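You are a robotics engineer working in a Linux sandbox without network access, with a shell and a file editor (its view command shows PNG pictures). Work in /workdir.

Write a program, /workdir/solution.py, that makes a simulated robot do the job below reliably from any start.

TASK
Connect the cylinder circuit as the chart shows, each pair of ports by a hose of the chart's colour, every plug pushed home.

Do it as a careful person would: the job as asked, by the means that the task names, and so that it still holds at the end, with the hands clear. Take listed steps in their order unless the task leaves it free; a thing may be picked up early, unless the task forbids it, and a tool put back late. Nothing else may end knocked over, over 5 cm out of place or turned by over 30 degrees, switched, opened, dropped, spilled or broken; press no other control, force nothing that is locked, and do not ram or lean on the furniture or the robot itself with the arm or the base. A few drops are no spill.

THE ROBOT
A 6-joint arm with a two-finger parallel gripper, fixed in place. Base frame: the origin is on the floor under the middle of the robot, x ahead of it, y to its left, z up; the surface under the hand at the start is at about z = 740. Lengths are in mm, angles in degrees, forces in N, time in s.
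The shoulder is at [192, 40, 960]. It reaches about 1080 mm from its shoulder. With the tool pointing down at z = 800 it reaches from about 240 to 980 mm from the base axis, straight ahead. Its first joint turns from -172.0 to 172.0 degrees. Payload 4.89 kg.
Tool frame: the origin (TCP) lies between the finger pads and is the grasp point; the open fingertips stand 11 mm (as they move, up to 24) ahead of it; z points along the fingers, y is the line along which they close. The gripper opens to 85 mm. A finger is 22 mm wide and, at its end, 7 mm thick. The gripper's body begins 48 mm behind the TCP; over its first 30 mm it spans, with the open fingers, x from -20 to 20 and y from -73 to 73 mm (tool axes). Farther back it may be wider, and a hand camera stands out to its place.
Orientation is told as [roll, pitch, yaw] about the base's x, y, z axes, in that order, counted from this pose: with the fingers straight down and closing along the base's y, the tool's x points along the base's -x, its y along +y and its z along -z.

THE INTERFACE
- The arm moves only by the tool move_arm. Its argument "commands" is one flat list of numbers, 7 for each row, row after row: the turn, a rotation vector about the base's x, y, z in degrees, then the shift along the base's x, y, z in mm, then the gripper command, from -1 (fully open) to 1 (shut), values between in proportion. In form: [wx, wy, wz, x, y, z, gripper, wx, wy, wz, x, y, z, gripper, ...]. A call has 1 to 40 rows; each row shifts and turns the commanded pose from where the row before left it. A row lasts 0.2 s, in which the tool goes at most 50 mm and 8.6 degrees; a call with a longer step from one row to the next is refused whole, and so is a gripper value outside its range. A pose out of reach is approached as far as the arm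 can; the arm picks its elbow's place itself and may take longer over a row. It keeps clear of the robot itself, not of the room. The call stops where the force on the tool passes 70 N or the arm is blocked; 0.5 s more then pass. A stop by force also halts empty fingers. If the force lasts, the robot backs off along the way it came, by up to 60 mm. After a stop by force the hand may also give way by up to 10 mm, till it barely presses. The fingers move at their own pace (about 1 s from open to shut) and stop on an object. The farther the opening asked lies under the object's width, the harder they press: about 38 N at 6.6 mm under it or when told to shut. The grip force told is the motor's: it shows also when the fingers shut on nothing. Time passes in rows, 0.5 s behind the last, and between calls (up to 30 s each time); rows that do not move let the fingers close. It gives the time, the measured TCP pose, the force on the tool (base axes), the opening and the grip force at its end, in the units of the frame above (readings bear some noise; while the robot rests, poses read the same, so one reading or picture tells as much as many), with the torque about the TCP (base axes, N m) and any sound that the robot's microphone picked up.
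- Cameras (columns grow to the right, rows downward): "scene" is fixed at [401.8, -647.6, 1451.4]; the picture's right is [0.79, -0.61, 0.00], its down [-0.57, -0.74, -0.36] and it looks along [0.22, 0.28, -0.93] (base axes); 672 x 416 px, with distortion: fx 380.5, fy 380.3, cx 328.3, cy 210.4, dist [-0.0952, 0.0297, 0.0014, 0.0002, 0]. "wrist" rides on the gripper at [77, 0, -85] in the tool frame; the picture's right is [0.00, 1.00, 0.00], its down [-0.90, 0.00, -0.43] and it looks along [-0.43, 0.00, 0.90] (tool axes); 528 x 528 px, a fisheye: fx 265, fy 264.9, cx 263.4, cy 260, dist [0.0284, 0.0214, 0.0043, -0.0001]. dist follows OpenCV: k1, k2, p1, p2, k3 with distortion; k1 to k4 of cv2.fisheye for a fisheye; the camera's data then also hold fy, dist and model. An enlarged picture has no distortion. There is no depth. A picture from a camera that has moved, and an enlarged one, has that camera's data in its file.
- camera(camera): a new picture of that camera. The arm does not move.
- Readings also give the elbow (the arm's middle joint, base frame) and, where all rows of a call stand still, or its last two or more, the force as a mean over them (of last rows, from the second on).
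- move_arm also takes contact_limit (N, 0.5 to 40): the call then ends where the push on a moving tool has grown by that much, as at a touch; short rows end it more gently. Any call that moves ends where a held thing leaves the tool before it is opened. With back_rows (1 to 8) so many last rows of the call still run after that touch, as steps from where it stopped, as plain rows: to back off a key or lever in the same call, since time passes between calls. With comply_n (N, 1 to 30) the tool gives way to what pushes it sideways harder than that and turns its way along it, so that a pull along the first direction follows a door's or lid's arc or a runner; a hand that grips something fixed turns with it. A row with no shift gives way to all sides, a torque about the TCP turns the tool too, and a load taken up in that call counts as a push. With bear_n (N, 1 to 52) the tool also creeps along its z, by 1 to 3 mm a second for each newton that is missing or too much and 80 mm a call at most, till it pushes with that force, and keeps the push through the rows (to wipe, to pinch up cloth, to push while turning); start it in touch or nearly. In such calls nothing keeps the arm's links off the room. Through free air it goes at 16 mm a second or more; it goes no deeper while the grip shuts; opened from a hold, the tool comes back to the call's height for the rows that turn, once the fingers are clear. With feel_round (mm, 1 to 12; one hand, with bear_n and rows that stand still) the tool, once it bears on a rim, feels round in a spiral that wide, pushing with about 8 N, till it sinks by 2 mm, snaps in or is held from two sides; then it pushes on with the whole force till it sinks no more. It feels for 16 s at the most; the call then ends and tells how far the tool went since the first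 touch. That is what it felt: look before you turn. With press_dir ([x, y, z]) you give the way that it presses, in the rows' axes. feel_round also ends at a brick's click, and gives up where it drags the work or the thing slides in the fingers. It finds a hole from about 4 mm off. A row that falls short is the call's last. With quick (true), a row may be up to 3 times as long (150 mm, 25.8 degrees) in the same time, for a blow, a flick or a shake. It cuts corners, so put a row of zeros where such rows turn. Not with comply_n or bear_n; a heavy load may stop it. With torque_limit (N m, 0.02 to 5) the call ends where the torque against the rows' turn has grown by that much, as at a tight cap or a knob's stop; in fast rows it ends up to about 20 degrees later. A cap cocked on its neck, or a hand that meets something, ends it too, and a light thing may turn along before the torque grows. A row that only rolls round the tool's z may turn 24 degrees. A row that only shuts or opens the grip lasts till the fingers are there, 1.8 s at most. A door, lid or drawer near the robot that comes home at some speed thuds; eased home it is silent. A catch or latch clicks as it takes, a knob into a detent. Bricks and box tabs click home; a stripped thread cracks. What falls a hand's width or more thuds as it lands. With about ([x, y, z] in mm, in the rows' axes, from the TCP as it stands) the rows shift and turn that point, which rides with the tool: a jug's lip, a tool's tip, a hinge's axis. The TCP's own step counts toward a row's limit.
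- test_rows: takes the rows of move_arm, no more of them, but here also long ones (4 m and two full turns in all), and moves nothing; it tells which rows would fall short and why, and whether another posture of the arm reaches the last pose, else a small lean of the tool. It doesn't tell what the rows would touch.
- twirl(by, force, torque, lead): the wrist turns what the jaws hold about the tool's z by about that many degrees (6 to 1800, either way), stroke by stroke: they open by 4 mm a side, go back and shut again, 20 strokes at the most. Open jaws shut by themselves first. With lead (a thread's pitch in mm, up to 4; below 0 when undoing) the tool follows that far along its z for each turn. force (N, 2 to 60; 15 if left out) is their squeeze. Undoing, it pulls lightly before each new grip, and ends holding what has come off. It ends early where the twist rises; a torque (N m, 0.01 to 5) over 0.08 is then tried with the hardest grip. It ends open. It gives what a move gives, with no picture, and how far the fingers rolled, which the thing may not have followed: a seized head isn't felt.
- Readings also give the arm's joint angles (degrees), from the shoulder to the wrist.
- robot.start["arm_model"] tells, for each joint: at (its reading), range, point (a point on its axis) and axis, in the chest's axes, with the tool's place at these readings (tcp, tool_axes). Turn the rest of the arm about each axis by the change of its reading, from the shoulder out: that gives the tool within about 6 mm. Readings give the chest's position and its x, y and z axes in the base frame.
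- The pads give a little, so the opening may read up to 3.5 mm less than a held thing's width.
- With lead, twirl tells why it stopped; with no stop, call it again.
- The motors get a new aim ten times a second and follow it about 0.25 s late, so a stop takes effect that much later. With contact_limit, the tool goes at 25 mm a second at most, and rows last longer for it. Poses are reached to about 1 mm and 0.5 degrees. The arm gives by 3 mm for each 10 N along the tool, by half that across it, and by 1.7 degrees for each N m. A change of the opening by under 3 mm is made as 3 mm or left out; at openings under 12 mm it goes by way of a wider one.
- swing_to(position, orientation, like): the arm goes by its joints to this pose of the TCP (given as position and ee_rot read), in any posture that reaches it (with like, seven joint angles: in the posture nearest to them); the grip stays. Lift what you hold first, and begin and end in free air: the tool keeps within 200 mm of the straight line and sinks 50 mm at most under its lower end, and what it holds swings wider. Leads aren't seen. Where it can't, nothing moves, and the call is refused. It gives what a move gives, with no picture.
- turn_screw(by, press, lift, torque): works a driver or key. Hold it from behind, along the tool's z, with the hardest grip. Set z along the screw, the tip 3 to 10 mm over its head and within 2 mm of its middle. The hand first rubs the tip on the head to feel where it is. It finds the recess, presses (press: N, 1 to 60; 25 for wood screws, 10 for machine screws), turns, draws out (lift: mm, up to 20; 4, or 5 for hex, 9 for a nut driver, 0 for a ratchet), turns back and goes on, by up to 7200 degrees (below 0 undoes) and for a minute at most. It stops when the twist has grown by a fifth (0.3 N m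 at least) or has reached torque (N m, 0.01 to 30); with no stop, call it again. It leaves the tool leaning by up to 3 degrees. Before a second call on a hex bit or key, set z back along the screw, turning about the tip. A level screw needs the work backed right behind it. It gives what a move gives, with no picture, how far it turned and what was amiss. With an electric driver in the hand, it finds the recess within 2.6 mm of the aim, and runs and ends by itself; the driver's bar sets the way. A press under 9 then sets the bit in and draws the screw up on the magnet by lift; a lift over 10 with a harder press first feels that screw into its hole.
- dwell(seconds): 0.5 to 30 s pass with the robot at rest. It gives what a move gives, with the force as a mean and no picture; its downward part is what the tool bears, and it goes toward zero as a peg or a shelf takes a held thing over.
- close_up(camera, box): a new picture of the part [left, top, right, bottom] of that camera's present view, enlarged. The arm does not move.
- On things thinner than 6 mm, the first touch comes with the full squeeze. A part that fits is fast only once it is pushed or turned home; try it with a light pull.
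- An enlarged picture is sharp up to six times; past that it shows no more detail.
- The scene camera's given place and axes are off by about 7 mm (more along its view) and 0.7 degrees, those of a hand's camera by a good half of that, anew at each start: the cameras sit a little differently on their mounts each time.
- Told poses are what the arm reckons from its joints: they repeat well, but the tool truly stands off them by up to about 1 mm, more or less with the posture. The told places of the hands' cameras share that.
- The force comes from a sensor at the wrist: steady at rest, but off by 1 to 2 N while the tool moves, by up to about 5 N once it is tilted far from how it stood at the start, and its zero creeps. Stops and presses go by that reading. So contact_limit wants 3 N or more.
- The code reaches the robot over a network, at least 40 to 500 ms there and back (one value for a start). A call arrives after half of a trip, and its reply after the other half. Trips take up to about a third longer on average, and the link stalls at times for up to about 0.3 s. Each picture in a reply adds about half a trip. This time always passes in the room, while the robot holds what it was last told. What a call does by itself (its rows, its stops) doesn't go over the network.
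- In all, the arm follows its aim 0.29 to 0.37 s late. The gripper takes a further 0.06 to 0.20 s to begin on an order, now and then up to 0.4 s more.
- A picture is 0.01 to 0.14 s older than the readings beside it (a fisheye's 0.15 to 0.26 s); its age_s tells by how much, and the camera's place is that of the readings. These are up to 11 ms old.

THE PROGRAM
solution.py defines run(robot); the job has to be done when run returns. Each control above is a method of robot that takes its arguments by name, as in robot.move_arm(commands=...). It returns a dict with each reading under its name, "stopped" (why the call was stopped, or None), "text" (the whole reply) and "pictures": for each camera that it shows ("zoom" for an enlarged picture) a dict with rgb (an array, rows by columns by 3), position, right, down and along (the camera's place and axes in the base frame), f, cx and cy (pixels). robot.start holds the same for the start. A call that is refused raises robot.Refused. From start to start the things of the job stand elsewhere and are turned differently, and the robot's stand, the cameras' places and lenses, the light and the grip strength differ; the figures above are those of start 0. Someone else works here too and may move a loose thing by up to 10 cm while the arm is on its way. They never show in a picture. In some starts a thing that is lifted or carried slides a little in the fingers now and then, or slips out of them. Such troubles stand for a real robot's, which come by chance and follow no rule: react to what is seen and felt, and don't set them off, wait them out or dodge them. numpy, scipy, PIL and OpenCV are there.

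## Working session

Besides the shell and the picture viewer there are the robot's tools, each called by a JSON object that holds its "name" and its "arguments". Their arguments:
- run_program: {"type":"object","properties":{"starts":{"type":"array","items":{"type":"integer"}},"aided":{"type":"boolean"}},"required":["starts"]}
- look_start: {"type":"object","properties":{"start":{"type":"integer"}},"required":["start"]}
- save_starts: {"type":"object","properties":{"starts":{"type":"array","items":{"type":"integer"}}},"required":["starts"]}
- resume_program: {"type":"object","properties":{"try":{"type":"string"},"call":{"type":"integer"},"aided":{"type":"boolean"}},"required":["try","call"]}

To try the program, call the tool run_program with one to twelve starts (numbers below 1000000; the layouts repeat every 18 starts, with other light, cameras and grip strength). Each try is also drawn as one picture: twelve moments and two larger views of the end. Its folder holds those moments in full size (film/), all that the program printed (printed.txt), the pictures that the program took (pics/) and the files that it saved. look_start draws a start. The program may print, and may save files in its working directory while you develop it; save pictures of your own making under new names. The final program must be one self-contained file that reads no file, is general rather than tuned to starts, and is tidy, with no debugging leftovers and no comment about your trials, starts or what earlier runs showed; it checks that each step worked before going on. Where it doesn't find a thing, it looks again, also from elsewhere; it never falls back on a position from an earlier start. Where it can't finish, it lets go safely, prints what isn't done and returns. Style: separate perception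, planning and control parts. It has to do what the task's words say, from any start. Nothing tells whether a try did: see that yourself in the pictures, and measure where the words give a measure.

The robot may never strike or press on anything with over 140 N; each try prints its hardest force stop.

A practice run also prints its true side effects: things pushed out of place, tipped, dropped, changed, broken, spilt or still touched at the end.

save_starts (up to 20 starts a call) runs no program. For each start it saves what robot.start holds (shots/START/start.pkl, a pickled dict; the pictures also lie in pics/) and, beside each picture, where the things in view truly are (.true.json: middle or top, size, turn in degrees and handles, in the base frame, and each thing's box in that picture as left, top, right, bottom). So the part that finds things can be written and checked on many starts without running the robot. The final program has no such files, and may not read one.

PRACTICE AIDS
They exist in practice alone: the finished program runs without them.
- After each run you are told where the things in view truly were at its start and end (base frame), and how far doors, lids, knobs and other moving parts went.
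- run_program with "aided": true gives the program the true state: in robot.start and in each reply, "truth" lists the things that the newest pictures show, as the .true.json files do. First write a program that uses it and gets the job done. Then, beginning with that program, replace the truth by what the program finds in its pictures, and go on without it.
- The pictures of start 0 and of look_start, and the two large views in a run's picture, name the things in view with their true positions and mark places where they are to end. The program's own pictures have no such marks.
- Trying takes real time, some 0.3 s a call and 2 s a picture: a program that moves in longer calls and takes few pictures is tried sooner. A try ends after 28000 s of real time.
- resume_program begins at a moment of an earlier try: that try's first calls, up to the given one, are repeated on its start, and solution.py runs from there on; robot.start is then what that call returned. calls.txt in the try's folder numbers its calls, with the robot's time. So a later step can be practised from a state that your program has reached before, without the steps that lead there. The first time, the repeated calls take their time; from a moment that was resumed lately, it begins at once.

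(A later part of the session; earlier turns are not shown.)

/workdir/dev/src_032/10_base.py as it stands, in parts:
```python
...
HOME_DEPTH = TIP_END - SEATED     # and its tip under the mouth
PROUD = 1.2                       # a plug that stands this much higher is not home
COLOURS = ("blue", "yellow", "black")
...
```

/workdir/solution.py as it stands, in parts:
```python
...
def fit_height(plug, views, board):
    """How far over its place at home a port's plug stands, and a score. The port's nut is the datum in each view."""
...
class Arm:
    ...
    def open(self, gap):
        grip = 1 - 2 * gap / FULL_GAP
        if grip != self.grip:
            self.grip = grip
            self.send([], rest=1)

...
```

```bash
cd /workdir && grep -n "PROUD" -r src | head -20 && grep -n "def seat_height" -A45 src/45_eyes.py && cat dev/endcheck.py
```

```text
src/45_eyes.py:136:        return height <= PROUD and score >= 0.35
src/50_job.py:57:        return [port for port in self.done(link) if self.heights.get(port, 0) > PROUD]
src/10_base.py:54:PROUD = 1.0                       # a plug that stands this much higher is not home
138:    def seat_height(self, port):
139-        """How far a port's plug is from home, on average over three sides as it may lean; None if it is out."""
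140-        plug, board = self.terrain.seated_plug(port), self.terrain.board
141-        views = self.views(plug.centre, 40, self.slants(44, (30, 150, 270)), 300)
142-        if any(port in sight_ports(view, board, 2.0) for view in views):
143-            return None
144-        return np.mean([fit_height(plug, [view], board)[0] for view in views] or [0])
# endcheck.py RUN...: from the saved pictures alone: calibrate, last close look per port, last overview laid flat
exec(open('/workdir/dev/lib.py').read())
import json
from PIL import Image
def load(f,mount=None):
    j=json.load(open(f)); j={k:(np.array(v) if isinstance(v,list) else v) for k,v in j.items()}; j['rgb']=np.array(Image.open(f[:-4]+'png').convert('RGB'))
    return View(j,mount)
COL={p:c for a,b,c in LINKS for p in (a,b)}
ims=[]
for run in sys.argv[1:]:
    fs=sorted(glob.glob(f'/workdir/runs/{run}/pics/*_zoom.json'),key=lambda f:int(os.path.basename(f).split('_')[0]))
    vs=[load(f) for f in fs[:5]]
    board=next(filter(None,(spot_board(v) for v in vs))); board=align_ports(vs[0],board)
    seen=[sight_ports(v,align_ports(v,board)) for v in vs]; mount=np.zeros(6)
    for _ in range(2):
        board,mount,miss=calibrate(vs,seen,board,mount); seen=[sight_ports(v,board,2.0) for v in vs]
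    T=Terrain(board,(-200,0)); T.seated=dict(COL); V=[load(f,mount) for f in fs]; out=[]
    for port in PORTS:
        p=T.seated_plug(port)
        def aimed(v):
            x,y=v.project(p.centre); return (p.centre-v.origin)@v.axes[:,2]>0 and abs(x-v.width/2)<45 and abs(y-v.height/2)<45 and v.scale(p.centre)>2.5
        idx=[i for i in range(len(V)-2) if all(aimed(v) for v in V[i:i+3])]
        if not idx: out.append(f'{port}: ?'); continue
        w=V[idx[-1]:idx[-1]+3]
        for v in w: v.target=p.centre
        h,s=np.mean([fit_height(p,[v],board) for v in w],0); out.append(f'{port}:{h:+.1f}'+('' if s>.4 else f'(s{s:.2f})')+('' if len(idx)==1 else '(looks: '+' '.join('%.1f'%np.mean([(setattr(v,'target',p.centre),fit_height(p,[v],board)[0])[1] for v in V[i:i+3]]) for i in idx)+')'))
    print(run,'miss %.2f'%miss,' '.join(out),flush=True)
    mid=board.world((0,10,0)); over=[v for v in V if 0<v.scale(mid)<2.2 and v.shows(board.world((-150,0,0))) and v.shows(board.world((150,0,0)))][-3:]
    v=over[0]; im=v.flatten(v.rgb,board,np.arange(-215,215,.9),np.arange(-150,200,.9),5).transpose(1,0,2)[::-1]
    im=(255*(np.clip(im,0,255)/255)**.75).astype(np.uint8).copy(); cv2.putText(im,run[9:],(5,22),0,.8,(255,0,0),2); ims.append(im)
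mont(ims,4,420)
```

```bash
cd /workdir && wc solution.py && diff -r src dev/src_033 && echo same; ls runs | tail -15
```

```text
  2137  13477 110139 solution.py
same
032_start124
032_start125
032_start126
033_start128
033_start130
033_start131
033_start134
033_start136
033_start138
033_start140
033_start141
033_start142
033_start143
033_start145
033_start147
```

```bash
cd /workdir && sed -n 120,145p src/45_eyes.py && python3 - <<'E'
import re
p='src/45_eyes.py'; s=open(p).read()
s=s.replace('"""How far a port\'s plug is from home, on average over three sides as it may lean; None if it is out."""','"""How far a port\'s plug is from home: the middle value of three sides; None if it is out."""')
s=s.replace('return np.mean([fit_height(plug, [view], board)[0] for view in views] or [0])','return np.median([fit_height(plug, [view], board)[0] for view in views] or [0])')
open(p,'w').write(s)
p='src/10_base.py'; s=open(p).read()
s=s.replace('PROUD = 1.0 ','PROUD = 1.2 ')
open(p,'w').write(s)
p='dev/endcheck.py'; s=open(p).read()
s=s.replace("h,s=np.mean([fit_height","h,s=np.median([fit_height").replace("'%.1f'%np.mean([(setattr","'%.1f'%np.median([(setattr")
open(p,'w').write(s)
E
diff -r src dev/src_033; python3 dev/build.py; python3 dev/lint.py; cp -r src dev/src_034; wc solution.py; ls runs | sed 's/.*start//' | sort -n | uniq | tr '\n' ' '
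```

```text
    def find_mouth(self, port):
        """Where a port is, seen from just over it if nothing hides it."""
        mouth = self.terrain.board.port(port)
        ring = find_ring(self.snap(mouth, 22), mouth, 2.5)
        return mouth if ring is None else ring

    def overview(self):
        """The ports whose mouths can be seen, and the views that show them."""
        board = self.terrain.board
        views = self.views(board.world((0, 10, 0)), 185, self.slants(22, (90, 210, 330)), 390)
        return {port for view in views for port in sight_ports(view, board, 2.0)}, views

    def looks_home(self, port, views):
        """Whether views from afar leave no doubt that a port's plug is still home."""
        height, score = fit_height(self.terrain.seated_plug(port), views, self.terrain.board)
        return height <= PROUD and score >= 0.35

    def seat_height(self, port):
        """How far a port's plug is from home, on average over three sides as it may lean; None if it is out."""
        plug, board = self.terrain.seated_plug(port), self.terrain.board
        views = self.views(plug.centre, 40, self.slants(44, (30, 150, 270)), 300)
        if any(port in sight_ports(view, board, 2.0) for view in views):
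            return None
        return np.mean([fit_height(plug, [view], board)[0] for view in views] or [0])
diff -r src/10_base.py dev/src_033/10_base.py
54c54
< PROUD = 1.2                       # a plug that stands this much higher is not home
---
> PROUD = 1.0                       # a plug that stands this much higher is not home
diff -r src/45_eyes.py dev/src_033/45_eyes.py
139c139
<         """How far a port's plug is from home: the middle value of three sides; None if it is out."""
---
>         """How far a port's plug is from home, on average over three sides as it may lean; None if it is out."""
144c144
<         return np.median([fit_height(plug, [view], board)[0] for view in views] or [0])
---
>         return np.mean([fit_height(plug, [view], board)[0] for view in views] or [0])
2137 lines
  2137  13474 110130 solution.py
0 1 2 3 4 5 7 8 9 12 14 17 19 22 24 25 28 29 30 31 32 33 34 35 36 37 39 42 43 46 47 48 49 50 51 53 54 56 58 59 60 62 63 64 66 67 68 70 72 73 75 77 78 79 81 83 85 87 88 89 90 92 94 95 97 98 100 101 102 104 105 106 109 111 113 114 115 117 119 121 122 124 125 126 128 130 131 134 136 138 140 141 142 143 145 147 
```

{"name": "run_program", "arguments": {"starts": [160,161,162,163,164,165,167,169,171,173,175,177], "aided": false}}

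```text
start 160: the program ran to its end; ended at 1894 s after 733 calls; force stops 0; side effects: none; picture: runs/034_start160/film.png
truly, at the start (base frame, mm): blue hose middle [812.0, -79.0, 743.0]; blue hose plug middle [713.0, -87.0, 747.0], turned 104.0 degrees; blue hose plug middle [726.0, -129.0, 747.0], turned 106.0 degrees; yellow hose middle [871.0, -116.0, 743.0]; yellow hose plug middle [776.0, -146.0, 747.0], turned -59.0 degrees; yellow hose plug middle [798.0, -184.0, 747.0], turned 118.0 degrees; blue hose middle [923.0, -122.0, 745.0]; blue hose plug middle [850.0, -189.0, 747.0], turned -48.0 degrees; blue hose plug middle [884.0, -214.0, 747.0], turned -34.0 degrees; black hose middle [1008.0, -239.0, 743.0]; black hose plug middle [910.0, -255.0, 747.0], turned -66.0 degrees; black hose plug middle [926.0, -296.0, 747.0], turned 111.0 degrees; blue hose middle [357.0, -584.0, 743.0]; blue hose plug middle [367.0, -486.0, 747.0], turned -14.0 degrees; blue hose plug middle [408.0, -500.0, 747.0], turned 161.0 degrees; yellow hose middle [414.0, -598.0, 747.0]
truly, at the end (base frame, mm): blue hose middle [640.0, -333.0, 807.0]; blue hose plug middle [581.0, -297.0, 799.0], turned -132.0 degrees; blue hose plug middle [646.0, -362.0, 799.0], turned 174.0 degrees; yellow hose middle [760.0, -333.0, 859.0]; yellow hose plug middle [752.0, -274.0, 799.0], turned -159.0 degrees; yellow hose plug middle [705.0, -326.0, 799.0], turned -134.0 degrees; blue hose middle [670.0, -274.0, 874.0]; blue hose plug middle [718.0, -240.0, 799.0], turned 179.0 degrees; blue hose plug middle [613.0, -265.0, 799.0], turned -70.0 degrees; black hose middle [762.0, -418.0, 816.0]; black hose plug middle [814.0, -378.0, 798.0], turned -31.0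 degrees; black hose plug middle [699.0, -379.0, 798.0], turned -155.0 degrees; blue hose middle [499.0, -405.0, 823.0]; blue hose plug middle [549.0, -330.0, 799.0], turned 6.0 degrees; blue hose plug middle [523.0, -435.0, 799.0], turned -100.0 degrees; yellow hose middle [620.0, -478.0, 855.0]

start 161: the program ran to its end; ended at 1744 s after 635 calls; force stops 0; side effects: none; picture: runs/034_start161/film.png
truly, at the start (base frame, mm): blue hose middle [756.0, 64.0, 743.0]; blue hose plug middle [679.0, 0.0, 747.0], turned -34.0 degrees; blue hose plug middle [714.0, -27.0, 747.0], turned 142.0 degrees; yellow hose middle [810.0, 19.0, 743.0]; yellow hose plug middle [751.0, -61.0, 747.0], turned -22.0 degrees; yellow hose plug middle [791.0, -78.0, 747.0], turned 156.0 degrees; blue hose middle [902.0, -99.0, 743.0]; blue hose plug middle [806.0, -128.0, 747.0], turned -57.0 degrees; blue hose plug middle [828.0, -166.0, 747.0], turned 119.0 degrees; black hose middle [967.0, -155.0, 743.0]; black hose plug middle [875.0, -194.0, 747.0], turned -52.0 degrees; black hose plug middle [901.0, -230.0, 747.0], turned 125.0 degrees; blue hose middle [269.0, -493.0, 743.0]; blue hose plug middle [298.0, -398.0, 747.0], turned 148.0 degrees; blue hose plug middle [336.0, -420.0, 747.0], turned 150.0 degrees; yellow hose middle [299.0, -515.0, 748.0]
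truly, at the end (base frame, mm): blue hose middle [606.0, -210.0, 872.0]; blue hose plug middle [543.0, -195.0, 799.0], turned 79.0 degrees; blue hose plug middle [648.0, -170.0, 799.0], turned 159.0 degrees; yellow hose middle [624.0, -225.0, 810.0]; yellow hose plug middle [682.0, -204.0, 799.0], turned -101.0 degrees; yellow hose plug middle [634.0, -255.0, 799.0], turned 150.0 degrees; blue hose middle [556.0, -250.0, 883.0]; blue hose plug middle [575.0, -292.0, 799.0], turned 148.0 degrees; blue hose plug middle [510.0, -227.0, 799.0], turned -51.0 degrees; black hose middle [690.0, -309.0, 805.0]; black hose plug middle [743.0, -308.0, 799.0], turned 178.0 degrees; black hose plug middle [629.0, -309.0, 799.0], turned 153.0 degrees; blue hose middle [429.0, -334.0, 820.0]; blue hose plug middle [477.0, -260.0, 799.0], turned 16.0 degrees; blue hose plug middle [453.0, -365.0, 799.0], turned -100.0 degrees; yellow hose middle [551.0, -405.0, 821.0]

start 162: the program ran to its end; ended at 1787 s after 659 calls; force stops 0; side effects: none; picture: runs/034_start162/film.png
truly, at the start (base frame, mm): blue hose middle [753.0, 5.0, 743.0]; blue hose plug middle [657.0, -19.0, 747.0], turned -60.0 degrees; blue hose plug middle [676.0, -58.0, 747.0], turned 116.0 degrees; yellow hose middle [761.0, -62.0, 743.0]; yellow hose plug middle [677.0, -115.0, 747.0], turned -44.0 degrees; yellow hose plug middle [708.0, -146.0, 747.0], turned 134.0 degrees; blue hose middle [879.0, -106.0, 743.0]; blue hose plug middle [786.0, -140.0, 747.0], turned -53.0 degrees; blue hose plug middle [810.0, -177.0, 747.0], turned 122.0 degrees; black hose middle [946.0, -250.0, 743.0]; black hose plug middle [847.0, -264.0, 747.0], turned -67.0 degrees; black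 hose plug middle [863.0, -305.0, 747.0], turned 110.0 degrees; blue hose middle [210.0, -504.0, 743.0]; blue hose plug middle [265.0, -422.0, 747.0], turned 127.0 degrees; blue hose plug middle [295.0, -454.0, 747.0], turned 133.0 degrees; yellow hose middle [274.0, -587.0, 746.0]
truly, at the end (base frame, mm): blue hose middle [583.0, -186.0, 816.0]; blue hose plug middle [507.0, -230.0, 799.0], turned 69.0 degrees; blue hose plug middle [612.0, -205.0, 799.0], turned 179.0 degrees; yellow hose middle [662.0, -297.0, 842.0]; yellow hose plug middle [599.0, -291.0, 799.0], turned 75.0 degrees; yellow hose plug middle [646.0, -239.0, 799.0], turned 158.0 degrees; blue hose middle [526.0, -265.0, 809.0]; blue hose plug middle [475.0, -262.0, 799.0], turned -128.0 degrees; blue hose plug middle [539.0, -327.0, 799.0], turned 82.0 degrees; black hose middle [679.0, -319.0, 814.0]; black hose plug middle [593.0, -344.0, 798.0], turned 64.0 degrees; black hose plug middle [708.0, -343.0, 799.0], turned 169.0 degrees; blue hose middle [390.0, -367.0, 825.0]; blue hose plug middle [442.0, -295.0, 799.0], turned -4.0 degrees; blue hose plug middle [417.0, -400.0, 799.0], turned -100.0 degrees; yellow hose middle [501.0, -455.0, 843.0]

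start 163: the program ran to its end; ended at 1668 s after 618 calls; force stops 0; side effects: none; picture: runs/034_start163/film.png
truly, at the start (base frame, mm): blue hose middle [736.0, -98.0, 743.0]; blue hose plug middle [660.0, -163.0, 747.0], turned -33.0 degrees; blue hose plug middle [695.0, -189.0, 747.0], turned 142.0 degrees; yellow hose middle [725.0, -212.0, 745.0]; yellow hose plug middle [629.0, -239.0, 747.0], turned -59.0 degrees; yellow hose plug middle [652.0, -276.0, 747.0], turned 121.0 degrees; blue hose middle [772.0, -230.0, 743.0]; blue hose plug middle [738.0, -324.0, 747.0], turned -2.0 degrees; blue hose plug middle [781.0, -329.0, 747.0], turned 172.0 degrees; black hose middle [873.0, -361.0, 743.0]; black hose plug middle [785.0, -408.0, 747.0], turned -47.0 degrees; black hose plug middle [814.0, -441.0, 747.0], turned 130.0 degrees; blue hose middle [215.0, -675.0, 743.0]; blue hose plug middle [277.0, -598.0, 747.0], turned 122.0 degrees; blue hose plug middle [305.0, -633.0, 747.0], turned 128.0 degrees; yellow hose middle [296.0, -727.0, 743.0]
truly, at the end (base frame, mm): blue hose middle [581.0, -321.0, 847.0]; blue hose plug middle [507.0, -371.0, 799.0], turned 69.0 degrees; blue hose plug middle [613.0, -346.0, 799.0], turned -180.0 degrees; yellow hose middle [664.0, -434.0, 842.0]; yellow hose plug middle [599.0, -432.0, 799.0], turned 90.0 degrees; yellow hose plug middle [646.0, -380.0, 799.0], turned 172.0 degrees; blue hose middle [488.0, -419.0, 814.0]; blue hose plug middle [475.0, -404.0, 799.0], turned -178.0 degrees; blue hose plug middle [540.0, -469.0, 799.0], turned 87.0 degrees; black hose middle [634.0, -483.0, 816.0]; black hose plug middle [708.0, -484.0, 799.0], turned -129.0 degrees; black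 hose plug middle [593.0, -486.0, 799.0], turned 146.0 degrees; blue hose middle [429.0, -490.0, 881.0]; blue hose plug middle [417.0, -541.0, 799.0], turned -99.0 degrees; blue hose plug middle [442.0, -436.0, 799.0], turned 144.0 degrees; yellow hose middle [511.0, -589.0, 855.0]

start 164: the program ran to its end; ended at 1622 s after 640 calls; force stops 0; side effects: none; picture: runs/034_start164/film.png
truly, at the start (base frame, mm): blue hose middle [647.0, -33.0, 743.0]; blue hose plug middle [559.0, -79.0, 747.0], turned -46.0 degrees; blue hose plug middle [587.0, -112.0, 747.0], turned 130.0 degrees; yellow hose middle [729.0, -93.0, 745.0]; yellow hose plug middle [639.0, -136.0, 747.0], turned 130.0 degrees; yellow hose plug middle [669.0, -173.0, 747.0], turned 138.0 degrees; blue hose middle [679.0, -165.0, 743.0]; blue hose plug middle [582.0, -182.0, 747.0], turned 113.0 degrees; blue hose plug middle [598.0, -223.0, 747.0], turned 112.0 degrees; black hose middle [751.0, -237.0, 743.0]; black hose plug middle [662.0, -280.0, 747.0], turned -50.0 degrees; black hose plug middle [689.0, -315.0, 747.0], turned 127.0 degrees; blue hose middle [164.0, -603.0, 743.0]; blue hose plug middle [194.0, -508.0, 747.0], turned 143.0 degrees; blue hose plug middle [232.0, -531.0, 747.0], turned 149.0 degrees; yellow hose middle [236.0, -691.0, 743.0]
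truly, at the end (base frame, mm): blue hose middle [503.0, -265.0, 872.0]; blue hose plug middle [436.0, -301.0, 799.0], turned 59.0 degrees; blue hose plug middle [542.0, -276.0, 799.0], turned -179.0 degrees; yellow hose middle [592.0, -365.0, 844.0]; yellow hose plug middle [528.0, -361.0, 799.0], turned 93.0 degrees; yellow hose plug middle [576.0, -310.0, 799.0], turned 172.0 degrees; blue hose middle [421.0, -362.0, 804.0]; blue hose plug middle [404.0, -333.0, 799.0], turned 170.0 degrees; blue hose plug middle [469.0, -398.0, 799.0], turned 90.0 degrees; black hose middle [580.0, -372.0, 819.0]; black hose plug middle [522.0, -415.0, 799.0], turned -139.0 degrees; black hose plug middle [637.0, -414.0, 799.0], turned 51.0 degrees; blue hose middle [403.0, -430.0, 841.0]; blue hose plug middle [372.0, -366.0, 799.0], turned 36.0 degrees; blue hose plug middle [346.0, -471.0, 799.0], turned -31.0 degrees; yellow hose middle [373.0, -449.0, 831.0]

start 165: the program ran to its end; ended at 1814 s after 694 calls; force stops 0; side effects: none; picture: runs/034_start165/film.png
truly, at the start (base frame, mm): blue hose middle [677.0, -25.0, 743.0]; blue hose plug middle [599.0, -87.0, 747.0], turned -35.0 degrees; blue hose plug middle [634.0, -115.0, 747.0], turned 141.0 degrees; yellow hose middle [745.0, -94.0, 743.0]; yellow hose plug middle [664.0, -151.0, 747.0], turned -41.0 degrees; yellow hose plug middle [696.0, -180.0, 747.0], turned 137.0 degrees; blue hose middle [785.0, -148.0, 743.0]; blue hose plug middle [714.0, -217.0, 747.0], turned -30.0 degrees; blue hose plug middle [750.0, -241.0, 747.0], turned 146.0 degrees; black hose middle [837.0, -218.0, 743.0]; black hose plug middle [777.0, -298.0, 747.0], turned -22.0 degrees; black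 hose plug middle [817.0, -316.0, 747.0], turned 154.0 degrees; blue hose middle [216.0, -517.0, 743.0]; blue hose plug middle [284.0, -445.0, 747.0], turned 117.0 degrees; blue hose plug middle [309.0, -482.0, 747.0], turned 123.0 degrees; yellow hose middle [235.0, -650.0, 745.0]
truly, at the end (base frame, mm): blue hose middle [548.0, -220.0, 817.0]; blue hose plug middle [472.0, -265.0, 799.0], turned 74.0 degrees; blue hose plug middle [577.0, -240.0, 799.0], turned -172.0 degrees; yellow hose middle [615.0, -341.0, 844.0]; yellow hose plug middle [611.0, -274.0, 799.0], turned 171.0 degrees; yellow hose plug middle [563.0, -326.0, 799.0], turned -96.0 degrees; blue hose middle [440.0, -366.0, 827.0]; blue hose plug middle [439.0, -298.0, 799.0], turned -32.0 degrees; blue hose plug middle [504.0, -363.0, 799.0], turned 92.0 degrees; black hose middle [621.0, -408.0, 879.0]; black hose plug middle [673.0, -378.0, 799.0], turned 5.0 degrees; black hose plug middle [558.0, -380.0, 799.0], turned -150.0 degrees; blue hose middle [439.0, -388.0, 845.0]; blue hose plug middle [382.0, -436.0, 799.0], turned -20.0 degrees; blue hose plug middle [407.0, -330.0, 799.0], turned -76.0 degrees; yellow hose middle [419.0, -397.0, 829.0]

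start 167: the program ran to its end; ended at 1918 s after 680 calls; force stops 0; side effects: none; picture: runs/034_start167/film.png
truly, at the start (base frame, mm): blue hose middle [699.0, 8.0, 743.0]; blue hose plug middle [622.0, -55.0, 747.0], turned -34.0 degrees; blue hose plug middle [657.0, -82.0, 747.0], turned 141.0 degrees; yellow hose middle [758.0, -76.0, 743.0]; yellow hose plug middle [671.0, -124.0, 747.0], turned -47.0 degrees; yellow hose plug middle [700.0, -156.0, 747.0], turned 131.0 degrees; blue hose middle [837.0, -76.0, 743.0]; blue hose plug middle [765.0, -145.0, 747.0], turned -30.0 degrees; blue hose plug middle [802.0, -169.0, 747.0], turned 146.0 degrees; black hose middle [959.0, -209.0, 743.0]; black hose plug middle [868.0, -249.0, 747.0], turned -52.0 degrees; black hose plug middle [894.0, -284.0, 747.0], turned 125.0 degrees; blue hose middle [184.0, -512.0, 743.0]; blue hose plug middle [263.0, -452.0, 747.0], turned 108.0 degrees; blue hose plug middle [281.0, -493.0, 747.0], turned 114.0 degrees; yellow hose middle [259.0, -570.0, 743.0]
truly, at the end (base frame, mm): blue hose middle [508.0, -306.0, 886.0]; blue hose plug middle [540.0, -327.0, 799.0], turned 46.0 degrees; blue hose plug middle [475.0, -262.0, 799.0], turned -131.0 degrees; yellow hose middle [596.0, -291.0, 813.0]; yellow hose plug middle [646.0, -239.0, 799.0], turned -99.0 degrees; yellow hose plug middle [599.0, -290.0, 798.0], turned 159.0 degrees; blue hose middle [563.0, -217.0, 882.0]; blue hose plug middle [612.0, -205.0, 799.0], turned -169.0 degrees; blue hose plug middle [507.0, -230.0, 798.0], turned -101.0 degrees; black hose middle [651.0, -349.0, 805.0]; black hose plug middle [708.0, -343.0, 799.0], turned -174.0 degrees; black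 hose plug middle [593.0, -344.0, 798.0], turned 156.0 degrees; blue hose middle [463.0, -362.0, 864.0]; blue hose plug middle [442.0, -295.0, 799.0], turned 47.0 degrees; blue hose plug middle [417.0, -400.0, 799.0], turned -79.0 degrees; yellow hose middle [497.0, -442.0, 819.0]

start 169: the program ran to its end; ended at 1729 s after 638 calls; force stops 0; side effects: none; picture: runs/034_start169/film.png
truly, at the start (base frame, mm): blue hose middle [736.0, -8.0, 743.0]; blue hose plug middle [642.0, -40.0, 747.0], turned -55.0 degrees; blue hose plug middle [664.0, -77.0, 747.0], turned 121.0 degrees; yellow hose middle [785.0, -81.0, 743.0]; yellow hose plug middle [691.0, -112.0, 747.0], turned -58.0 degrees; yellow hose plug middle [713.0, -149.0, 747.0], turned 120.0 degrees; blue hose middle [843.0, -109.0, 743.0]; blue hose plug middle [760.0, -164.0, 747.0], turned -40.0 degrees; blue hose plug middle [791.0, -194.0, 747.0], turned 135.0 degrees; black hose middle [914.0, -193.0, 743.0]; black hose plug middle [861.0, -277.0, 747.0], turned -18.0 degrees; black hose plug middle [902.0, -292.0, 747.0], turned 159.0 degrees; blue hose middle [260.0, -519.0, 747.0]; blue hose plug middle [276.0, -422.0, 747.0], turned -33.0 degrees; blue hose plug middle [317.0, -437.0, 747.0], turned -19.0 degrees; yellow hose middle [238.0, -491.0, 743.0]
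truly, at the end (base frame, mm): blue hose middle [583.0, -182.0, 819.0]; blue hose plug middle [507.0, -230.0, 799.0], turned 83.0 degrees; blue hose plug middle [613.0, -205.0, 799.0], turned -171.0 degrees; yellow hose middle [666.0, -302.0, 835.0]; yellow hose plug middle [599.0, -291.0, 799.0], turned 141.0 degrees; yellow hose plug middle [646.0, -239.0, 799.0], turned -116.0 degrees; blue hose middle [504.0, -285.0, 805.0]; blue hose plug middle [475.0, -262.0, 799.0], turned 175.0 degrees; blue hose plug middle [540.0, -328.0, 799.0], turned 91.0 degrees; black hose middle [654.0, -350.0, 805.0]; black hose plug middle [708.0, -343.0, 799.0], turned 171.0 degrees; black hose plug middle [593.0, -345.0, 799.0], turned 165.0 degrees; blue hose middle [397.0, -317.0, 846.0]; blue hose plug middle [417.0, -400.0, 799.0], turned -68.0 degrees; blue hose plug middle [442.0, -295.0, 799.0], turned -152.0 degrees; yellow hose middle [452.0, -386.0, 812.0]

start 171: the program ran to its end; ended at 1766 s after 658 calls; force stops 0; side effects: none; picture: runs/034_start171/film.png
truly, at the start (base frame, mm): blue hose middle [684.0, 67.0, 745.0]; blue hose plug middle [602.0, 9.0, 747.0], turned 137.0 degrees; blue hose plug middle [632.0, -16.0, 747.0], turned 142.0 degrees; yellow hose middle [690.0, -15.0, 743.0]; yellow hose plug middle [634.0, -93.0, 747.0], turned 159.0 degrees; yellow hose plug middle [673.0, -115.0, 747.0], turned 156.0 degrees; blue hose middle [825.0, -96.0, 743.0]; blue hose plug middle [729.0, -124.0, 747.0], turned -57.0 degrees; blue hose plug middle [751.0, -162.0, 747.0], turned 118.0 degrees; black hose middle [933.0, -202.0, 743.0]; black hose plug middle [835.0, -218.0, 747.0], turned -66.0 degrees; black hose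 plug middle [852.0, -259.0, 747.0], turned 111.0 degrees; blue hose middle [202.0, -456.0, 743.0]; blue hose plug middle [241.0, -365.0, 747.0], turned 138.0 degrees; blue hose plug middle [277.0, -391.0, 747.0], turned 143.0 degrees; yellow hose middle [266.0, -542.0, 743.0]
truly, at the end (base frame, mm): blue hose middle [547.0, -149.0, 817.0]; blue hose plug middle [472.0, -194.0, 798.0], turned 64.0 degrees; blue hose plug middle [577.0, -170.0, 799.0], turned -172.0 degrees; yellow hose middle [633.0, -255.0, 840.0]; yellow hose plug middle [611.0, -204.0, 799.0], turned 172.0 degrees; yellow hose plug middle [564.0, -256.0, 799.0], turned 166.0 degrees; blue hose middle [459.0, -309.0, 822.0]; blue hose plug middle [504.0, -292.0, 799.0], turned 90.0 degrees; blue hose plug middle [439.0, -227.0, 799.0], turned 172.0 degrees; black hose middle [618.0, -266.0, 818.0]; black hose plug middle [558.0, -309.0, 799.0], turned -162.0 degrees; black hose plug middle [673.0, -307.0, 799.0], turned 49.0 degrees; blue hose middle [415.0, -325.0, 874.0]; blue hose plug middle [407.0, -259.0, 799.0], turned 62.0 degrees; blue hose plug middle [382.0, -365.0, 799.0], turned -100.0 degrees; yellow hose middle [479.0, -409.0, 850.0]

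start 173: the program ran to its end; ended at 1619 s after 623 calls; force stops 0; side effects: none; picture: runs/034_start173/film.png
truly, at the start (base frame, mm): blue hose middle [698.0, -118.0, 743.0]; blue hose plug middle [621.0, -181.0, 747.0], turned -34.0 degrees; blue hose plug middle [656.0, -208.0, 747.0], turned 142.0 degrees; yellow hose middle [832.0, -124.0, 743.0]; yellow hose plug middle [756.0, -186.0, 747.0], turned -37.0 degrees; yellow hose plug middle [791.0, -213.0, 747.0], turned 141.0 degrees; blue hose middle [827.0, -224.0, 743.0]; blue hose plug middle [756.0, -292.0, 747.0], turned -30.0 degrees; blue hose plug middle [792.0, -317.0, 747.0], turned 146.0 degrees; black hose middle [908.0, -318.0, 743.0]; black hose plug middle [814.0, -350.0, 747.0], turned -56.0 degrees; black hose plug middle [837.0, -387.0, 747.0], turned 120.0 degrees; blue hose middle [208.0, -621.0, 743.0]; blue hose plug middle [261.0, -538.0, 747.0], turned 128.0 degrees; blue hose plug middle [292.0, -570.0, 747.0], turned 134.0 degrees; yellow hose middle [336.0, -709.0, 743.0]
truly, at the end (base frame, mm): blue hose middle [609.0, -367.0, 849.0]; blue hose plug middle [543.0, -336.0, 799.0], turned 80.0 degrees; blue hose plug middle [648.0, -311.0, 799.0], turned 110.0 degrees; yellow hose middle [624.0, -335.0, 841.0]; yellow hose plug middle [682.0, -345.0, 799.0], turned -101.0 degrees; yellow hose plug middle [634.0, -397.0, 799.0], turned 28.0 degrees; blue hose middle [558.0, -393.0, 882.0]; blue hose plug middle [575.0, -433.0, 799.0], turned 150.0 degrees; blue hose plug middle [510.0, -369.0, 799.0], turned -89.0 degrees; black hose middle [663.0, -446.0, 815.0]; black hose plug middle [743.0, -449.0, 799.0], turned -135.0 degrees;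 black hose plug middle [629.0, -451.0, 799.0], turned 145.0 degrees; blue hose middle [430.0, -475.0, 818.0]; blue hose plug middle [478.0, -401.0, 799.0], turned 16.0 degrees; blue hose plug middle [453.0, -506.0, 799.0], turned -101.0 degrees; yellow hose middle [540.0, -560.0, 847.0]

start 175: the program ran to its end; ended at 2276 s after 826 calls; force stops 0; side effects: none; picture: runs/034_start175/film.png
truly, at the start (base frame, mm): blue hose middle [788.0, -162.0, 743.0]; blue hose plug middle [693.0, -192.0, 747.0], turned -56.0 degrees; blue hose plug middle [716.0, -230.0, 747.0], turned 120.0 degrees; yellow hose middle [812.0, -256.0, 743.0]; yellow hose plug middle [720.0, -291.0, 747.0], turned -55.0 degrees; yellow hose plug middle [744.0, -328.0, 747.0], turned 123.0 degrees; blue hose middle [879.0, -325.0, 743.0]; blue hose plug middle [784.0, -354.0, 747.0], turned -57.0 degrees; blue hose plug middle [806.0, -392.0, 747.0], turned 119.0 degrees; black hose middle [970.0, -323.0, 743.0]; black hose plug middle [883.0, -371.0, 747.0], turned -48.0 degrees; black hose plug middle [912.0, -404.0, 747.0], turned 131.0 degrees; blue hose middle [279.0, -696.0, 743.0]; blue hose plug middle [338.0, -617.0, 747.0], turned 124.0 degrees; blue hose plug middle [367.0, -650.0, 747.0], turned 130.0 degrees; yellow hose middle [298.0, -773.0, 746.0]
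truly, at the end (base frame, mm): blue hose middle [606.0, -416.0, 877.0]; blue hose plug middle [543.0, -406.0, 799.0], turned 88.0 degrees; blue hose plug middle [648.0, -382.0, 798.0], turned 160.0 degrees; yellow hose middle [631.0, -408.0, 815.0]; yellow hose plug middle [634.0, -467.0, 799.0], turned -168.0 degrees; yellow hose plug middle [682.0, -415.0, 799.0], turned 74.0 degrees; blue hose middle [556.0, -451.0, 800.0]; blue hose plug middle [510.0, -439.0, 799.0], turned -124.0 degrees; blue hose plug middle [575.0, -504.0, 799.0], turned 126.0 degrees; black hose middle [703.0, -560.0, 825.0]; black hose plug middle [629.0, -521.0, 799.0], turned 65.0 degrees; black hose plug middle [743.0, -519.0, 799.0], turned -128.0 degrees; blue hose middle [506.0, -528.0, 854.0]; blue hose plug middle [453.0, -577.0, 799.0], turned -51.0 degrees; blue hose plug middle [478.0, -472.0, 799.0], turned -123.0 degrees; yellow hose middle [512.0, -535.0, 843.0]

start 177: the program ran to its end; ended at 1652 s after 619 calls; force stops 0; side effects: none; picture: runs/034_start177/film.png
truly, at the start (base frame, mm): blue hose middle [779.0, 18.0, 743.0]; blue hose plug middle [697.0, -40.0, 747.0], turned -38.0 degrees; blue hose plug middle [730.0, -69.0, 747.0], turned 137.0 degrees; yellow hose middle [843.0, -102.0, 744.0]; yellow hose plug middle [747.0, -127.0, 747.0], turned -63.0 degrees; yellow hose plug middle [767.0, -166.0, 747.0], turned -63.0 degrees; blue hose middle [924.0, -78.0, 743.0]; blue hose plug middle [851.0, -146.0, 747.0], turned 147.0 degrees; blue hose plug middle [888.0, -171.0, 747.0], turned 145.0 degrees; black hose middle [964.0, -157.0, 743.0]; black hose plug middle [898.0, -231.0, 747.0], turned -27.0 degrees; black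 hose plug middle [936.0, -252.0, 747.0], turned 150.0 degrees; blue hose middle [312.0, -507.0, 743.0]; blue hose plug middle [357.0, -418.0, 747.0], turned 137.0 degrees; blue hose plug middle [391.0, -447.0, 747.0], turned 140.0 degrees; yellow hose middle [367.0, -553.0, 743.0]
truly, at the end (base frame, mm): blue hose middle [580.0, -302.0, 886.0]; blue hose plug middle [610.0, -327.0, 798.0], turned 58.0 degrees; blue hose plug middle [545.0, -262.0, 799.0], turned -131.0 degrees; yellow hose middle [730.0, -300.0, 845.0]; yellow hose plug middle [717.0, -239.0, 799.0], turned 162.0 degrees; yellow hose plug middle [670.0, -290.0, 799.0], turned -161.0 degrees; blue hose middle [636.0, -230.0, 880.0]; blue hose plug middle [683.0, -205.0, 799.0], turned -177.0 degrees; blue hose plug middle [578.0, -230.0, 799.0], turned -78.0 degrees; black hose middle [719.0, -301.0, 817.0]; black hose plug middle [664.0, -344.0, 799.0], turned -150.0 degrees; black hose plug middle [779.0, -343.0, 799.0], turned 55.0 degrees; blue hose middle [515.0, -359.0, 878.0]; blue hose plug middle [513.0, -295.0, 799.0], turned 12.0 degrees; blue hose plug middle [488.0, -400.0, 799.0], turned -84.0 degrees; yellow hose middle [580.0, -451.0, 841.0]
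```

```bash
cd /workdir && for d in runs/034_*; do echo "$d: $(cat $d/printed.txt | head -5)"; done; python3 dev/endcheck.py $(cd runs; ls -d 034_*)
```

```text
runs/034_start160: 
runs/034_start161: 
runs/034_start162: 
runs/034_start163: 
runs/034_start164: 
runs/034_start165: 
runs/034_start167: 
runs/034_start169: 
runs/034_start171: 
runs/034_start173: 
runs/034_start175: 
runs/034_start177: 
034_start160 miss 0.07 P1:-0.2 P2:-0.2 P3:+0.2 green 1:-0.2 green 2:-0.8 red 1:-0.2 red 2:-0.2 valve 1:-0.2(looks: -0.5 -0.2) valve 14:-0.2 valve 12:+0.0 valve 4:+0.0 valve 2:+0.0 A:+0.0 B:+0.0
034_start161 miss 0.09 P1:+0.0 P2:-0.2 P3:-0.2 green 1:+0.0 green 2:-0.2 red 1:-0.2 red 2:+0.0 valve 1:-0.2 valve 14:-0.2 valve 12:-0.2 valve 4:-0.2 valve 2:+0.0 A:+0.0 B:-0.2
034_start162 miss 0.08 P1:-0.2 P2:-0.2 P3:+0.0 green 1:+0.0 green 2:+0.0 red 1:-0.2 red 2:+0.0 valve 1:+0.0 valve 14:+0.0 valve 12:+0.0 valve 4:+0.2 valve 2:+0.2 A:-0.2 B:+0.0
034_start163 miss 0.11 P1:-0.2 P2:-0.2 P3:+0.0 green 1:+0.0 green 2:-0.2 red 1:-0.2 red 2:+0.0 valve 1:+0.0 valve 14:+0.0 valve 12:+0.0 valve 4:+0.0 valve 2:+0.0 A:+0.0 B:+0.0
034_start164 miss 0.10 P1:+0.0 P2:+0.0 P3:+0.0 green 1:-0.2 green 2:-0.2 red 1:-0.2 red 2:-0.2 valve 1:+0.0 valve 14:-0.2 valve 12:+0.0 valve 4:+0.0 valve 2:+0.0 A:-0.5 B:+0.0
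034_start165 miss 0.10 P1:+0.0 P2:+0.0 P3:+0.0 green 1:+0.0 green 2:+0.0 red 1:-0.2 red 2:-0.5 valve 1:+0.0 valve 14:-0.2 valve 12:+0.2 valve 4:+0.5 valve 2:+0.8 A:+0.0 B:+0.0(looks: 1.8 0.0)
034_start167 miss 0.12 P1:-0.2 P2:-0.2 P3:-0.2 green 1:+0.0 green 2:-0.5 red 1:-0.2 red 2:+0.2 valve 1:+0.0 valve 14:+0.0 valve 12:+0.0 valve 4:+0.0 valve 2:+0.0 A:-0.5 B:+0.0
034_start169 miss 0.08 P1:+0.0 P2:-0.2 P3:+0.0 green 1:+0.0 green 2:+0.0 red 1:+0.0 red 2:+0.0 valve 1:+0.0 valve 14:+0.2 valve 12:+0.0 valve 4:+0.0 valve 2:+0.2 A:+0.0 B:+0.0
034_start171 miss 0.10 P1:-0.2 P2:-0.2 P3:-0.2 green 1:-0.2 green 2:+0.0 red 1:-0.2 red 2:-0.2 valve 1:-0.2 valve 14:+0.5 valve 12:+0.0 valve 4:+0.2 valve 2:-0.2 A:+0.0 B:-0.2
034_start173 miss 0.07 P1:+0.0 P2:+0.0 P3:+0.0 green 1:-0.2 green 2:-0.2 red 1:-0.2 red 2:-0.2 valve 1:-0.2(looks: 0.0 -0.2) valve 14:-0.2 valve 12:-0.2 valve 4:+0.0 valve 2:+0.2 A:+0.0 B:+0.0
034_start175 miss 0.12 P1:+0.0(looks: 0.0 0.0) P2:-0.5(looks: 0.0 -0.5) P3:+0.0 green 1:-0.2(looks: -0.2 -0.2) green 2:-0.2 red 1:+0.0 red 2:-0.2 valve 1:-0.2(looks: -0.5 -0.2) valve 14:-0.5 valve 12:+0.0 valve 4:-0.2 valve 2:+0.0 A:+0.0 B:+0.0
034_start177 miss 0.08 P1:+0.2 P2:-0.2 P3:+0.0 green 1:-0.2 green 2:+0.0 red 1:-0.2 red 2:-0.2 valve 1:-0.2 valve 14:-0.2 valve 12:+0.0 valve 4:+0.2 valve 2:+0.2 A:+0.2 B:+0.0
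```

View /workdir/dev/o.png

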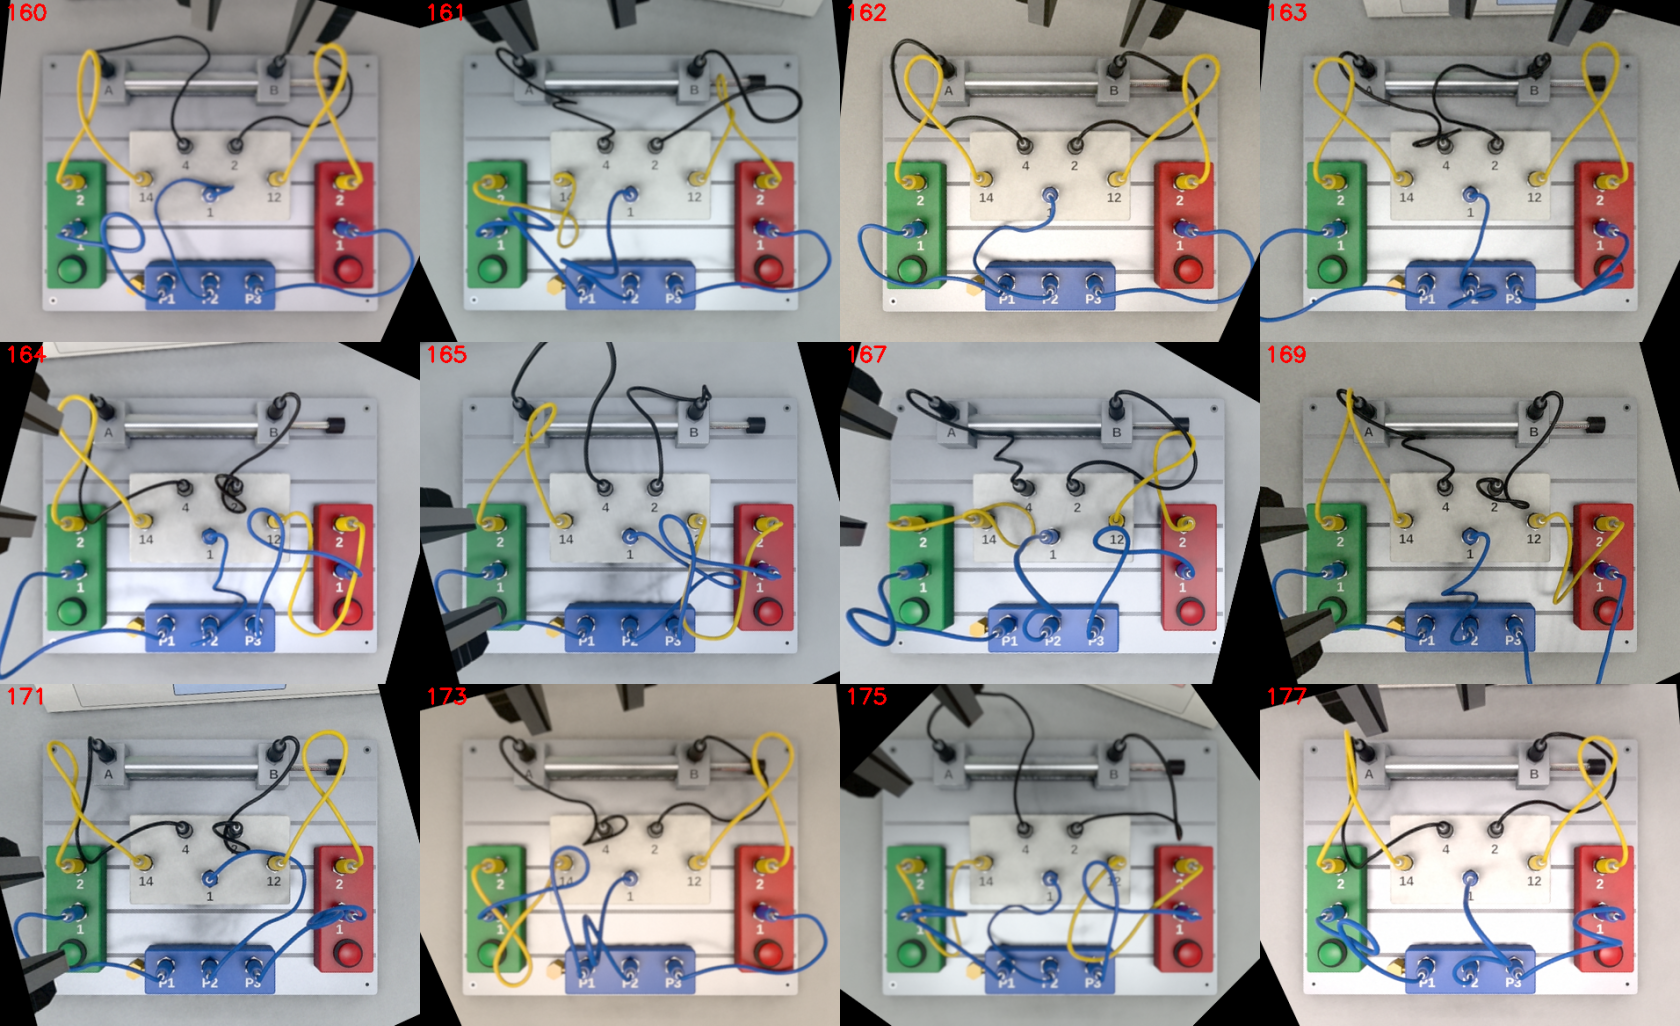

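```bash
cd /workdir && grep -n "LINKS" -A10 src/10_base.py | head -40; grep -n "LINKS" src/*.py | head; ls runs/034_start175; wc -l runs/034_start175/calls.txt
```

```text
calls.txt
film
film.png
pics
printed.txt
solution.py
826 runs/034_start175/calls.txt
```

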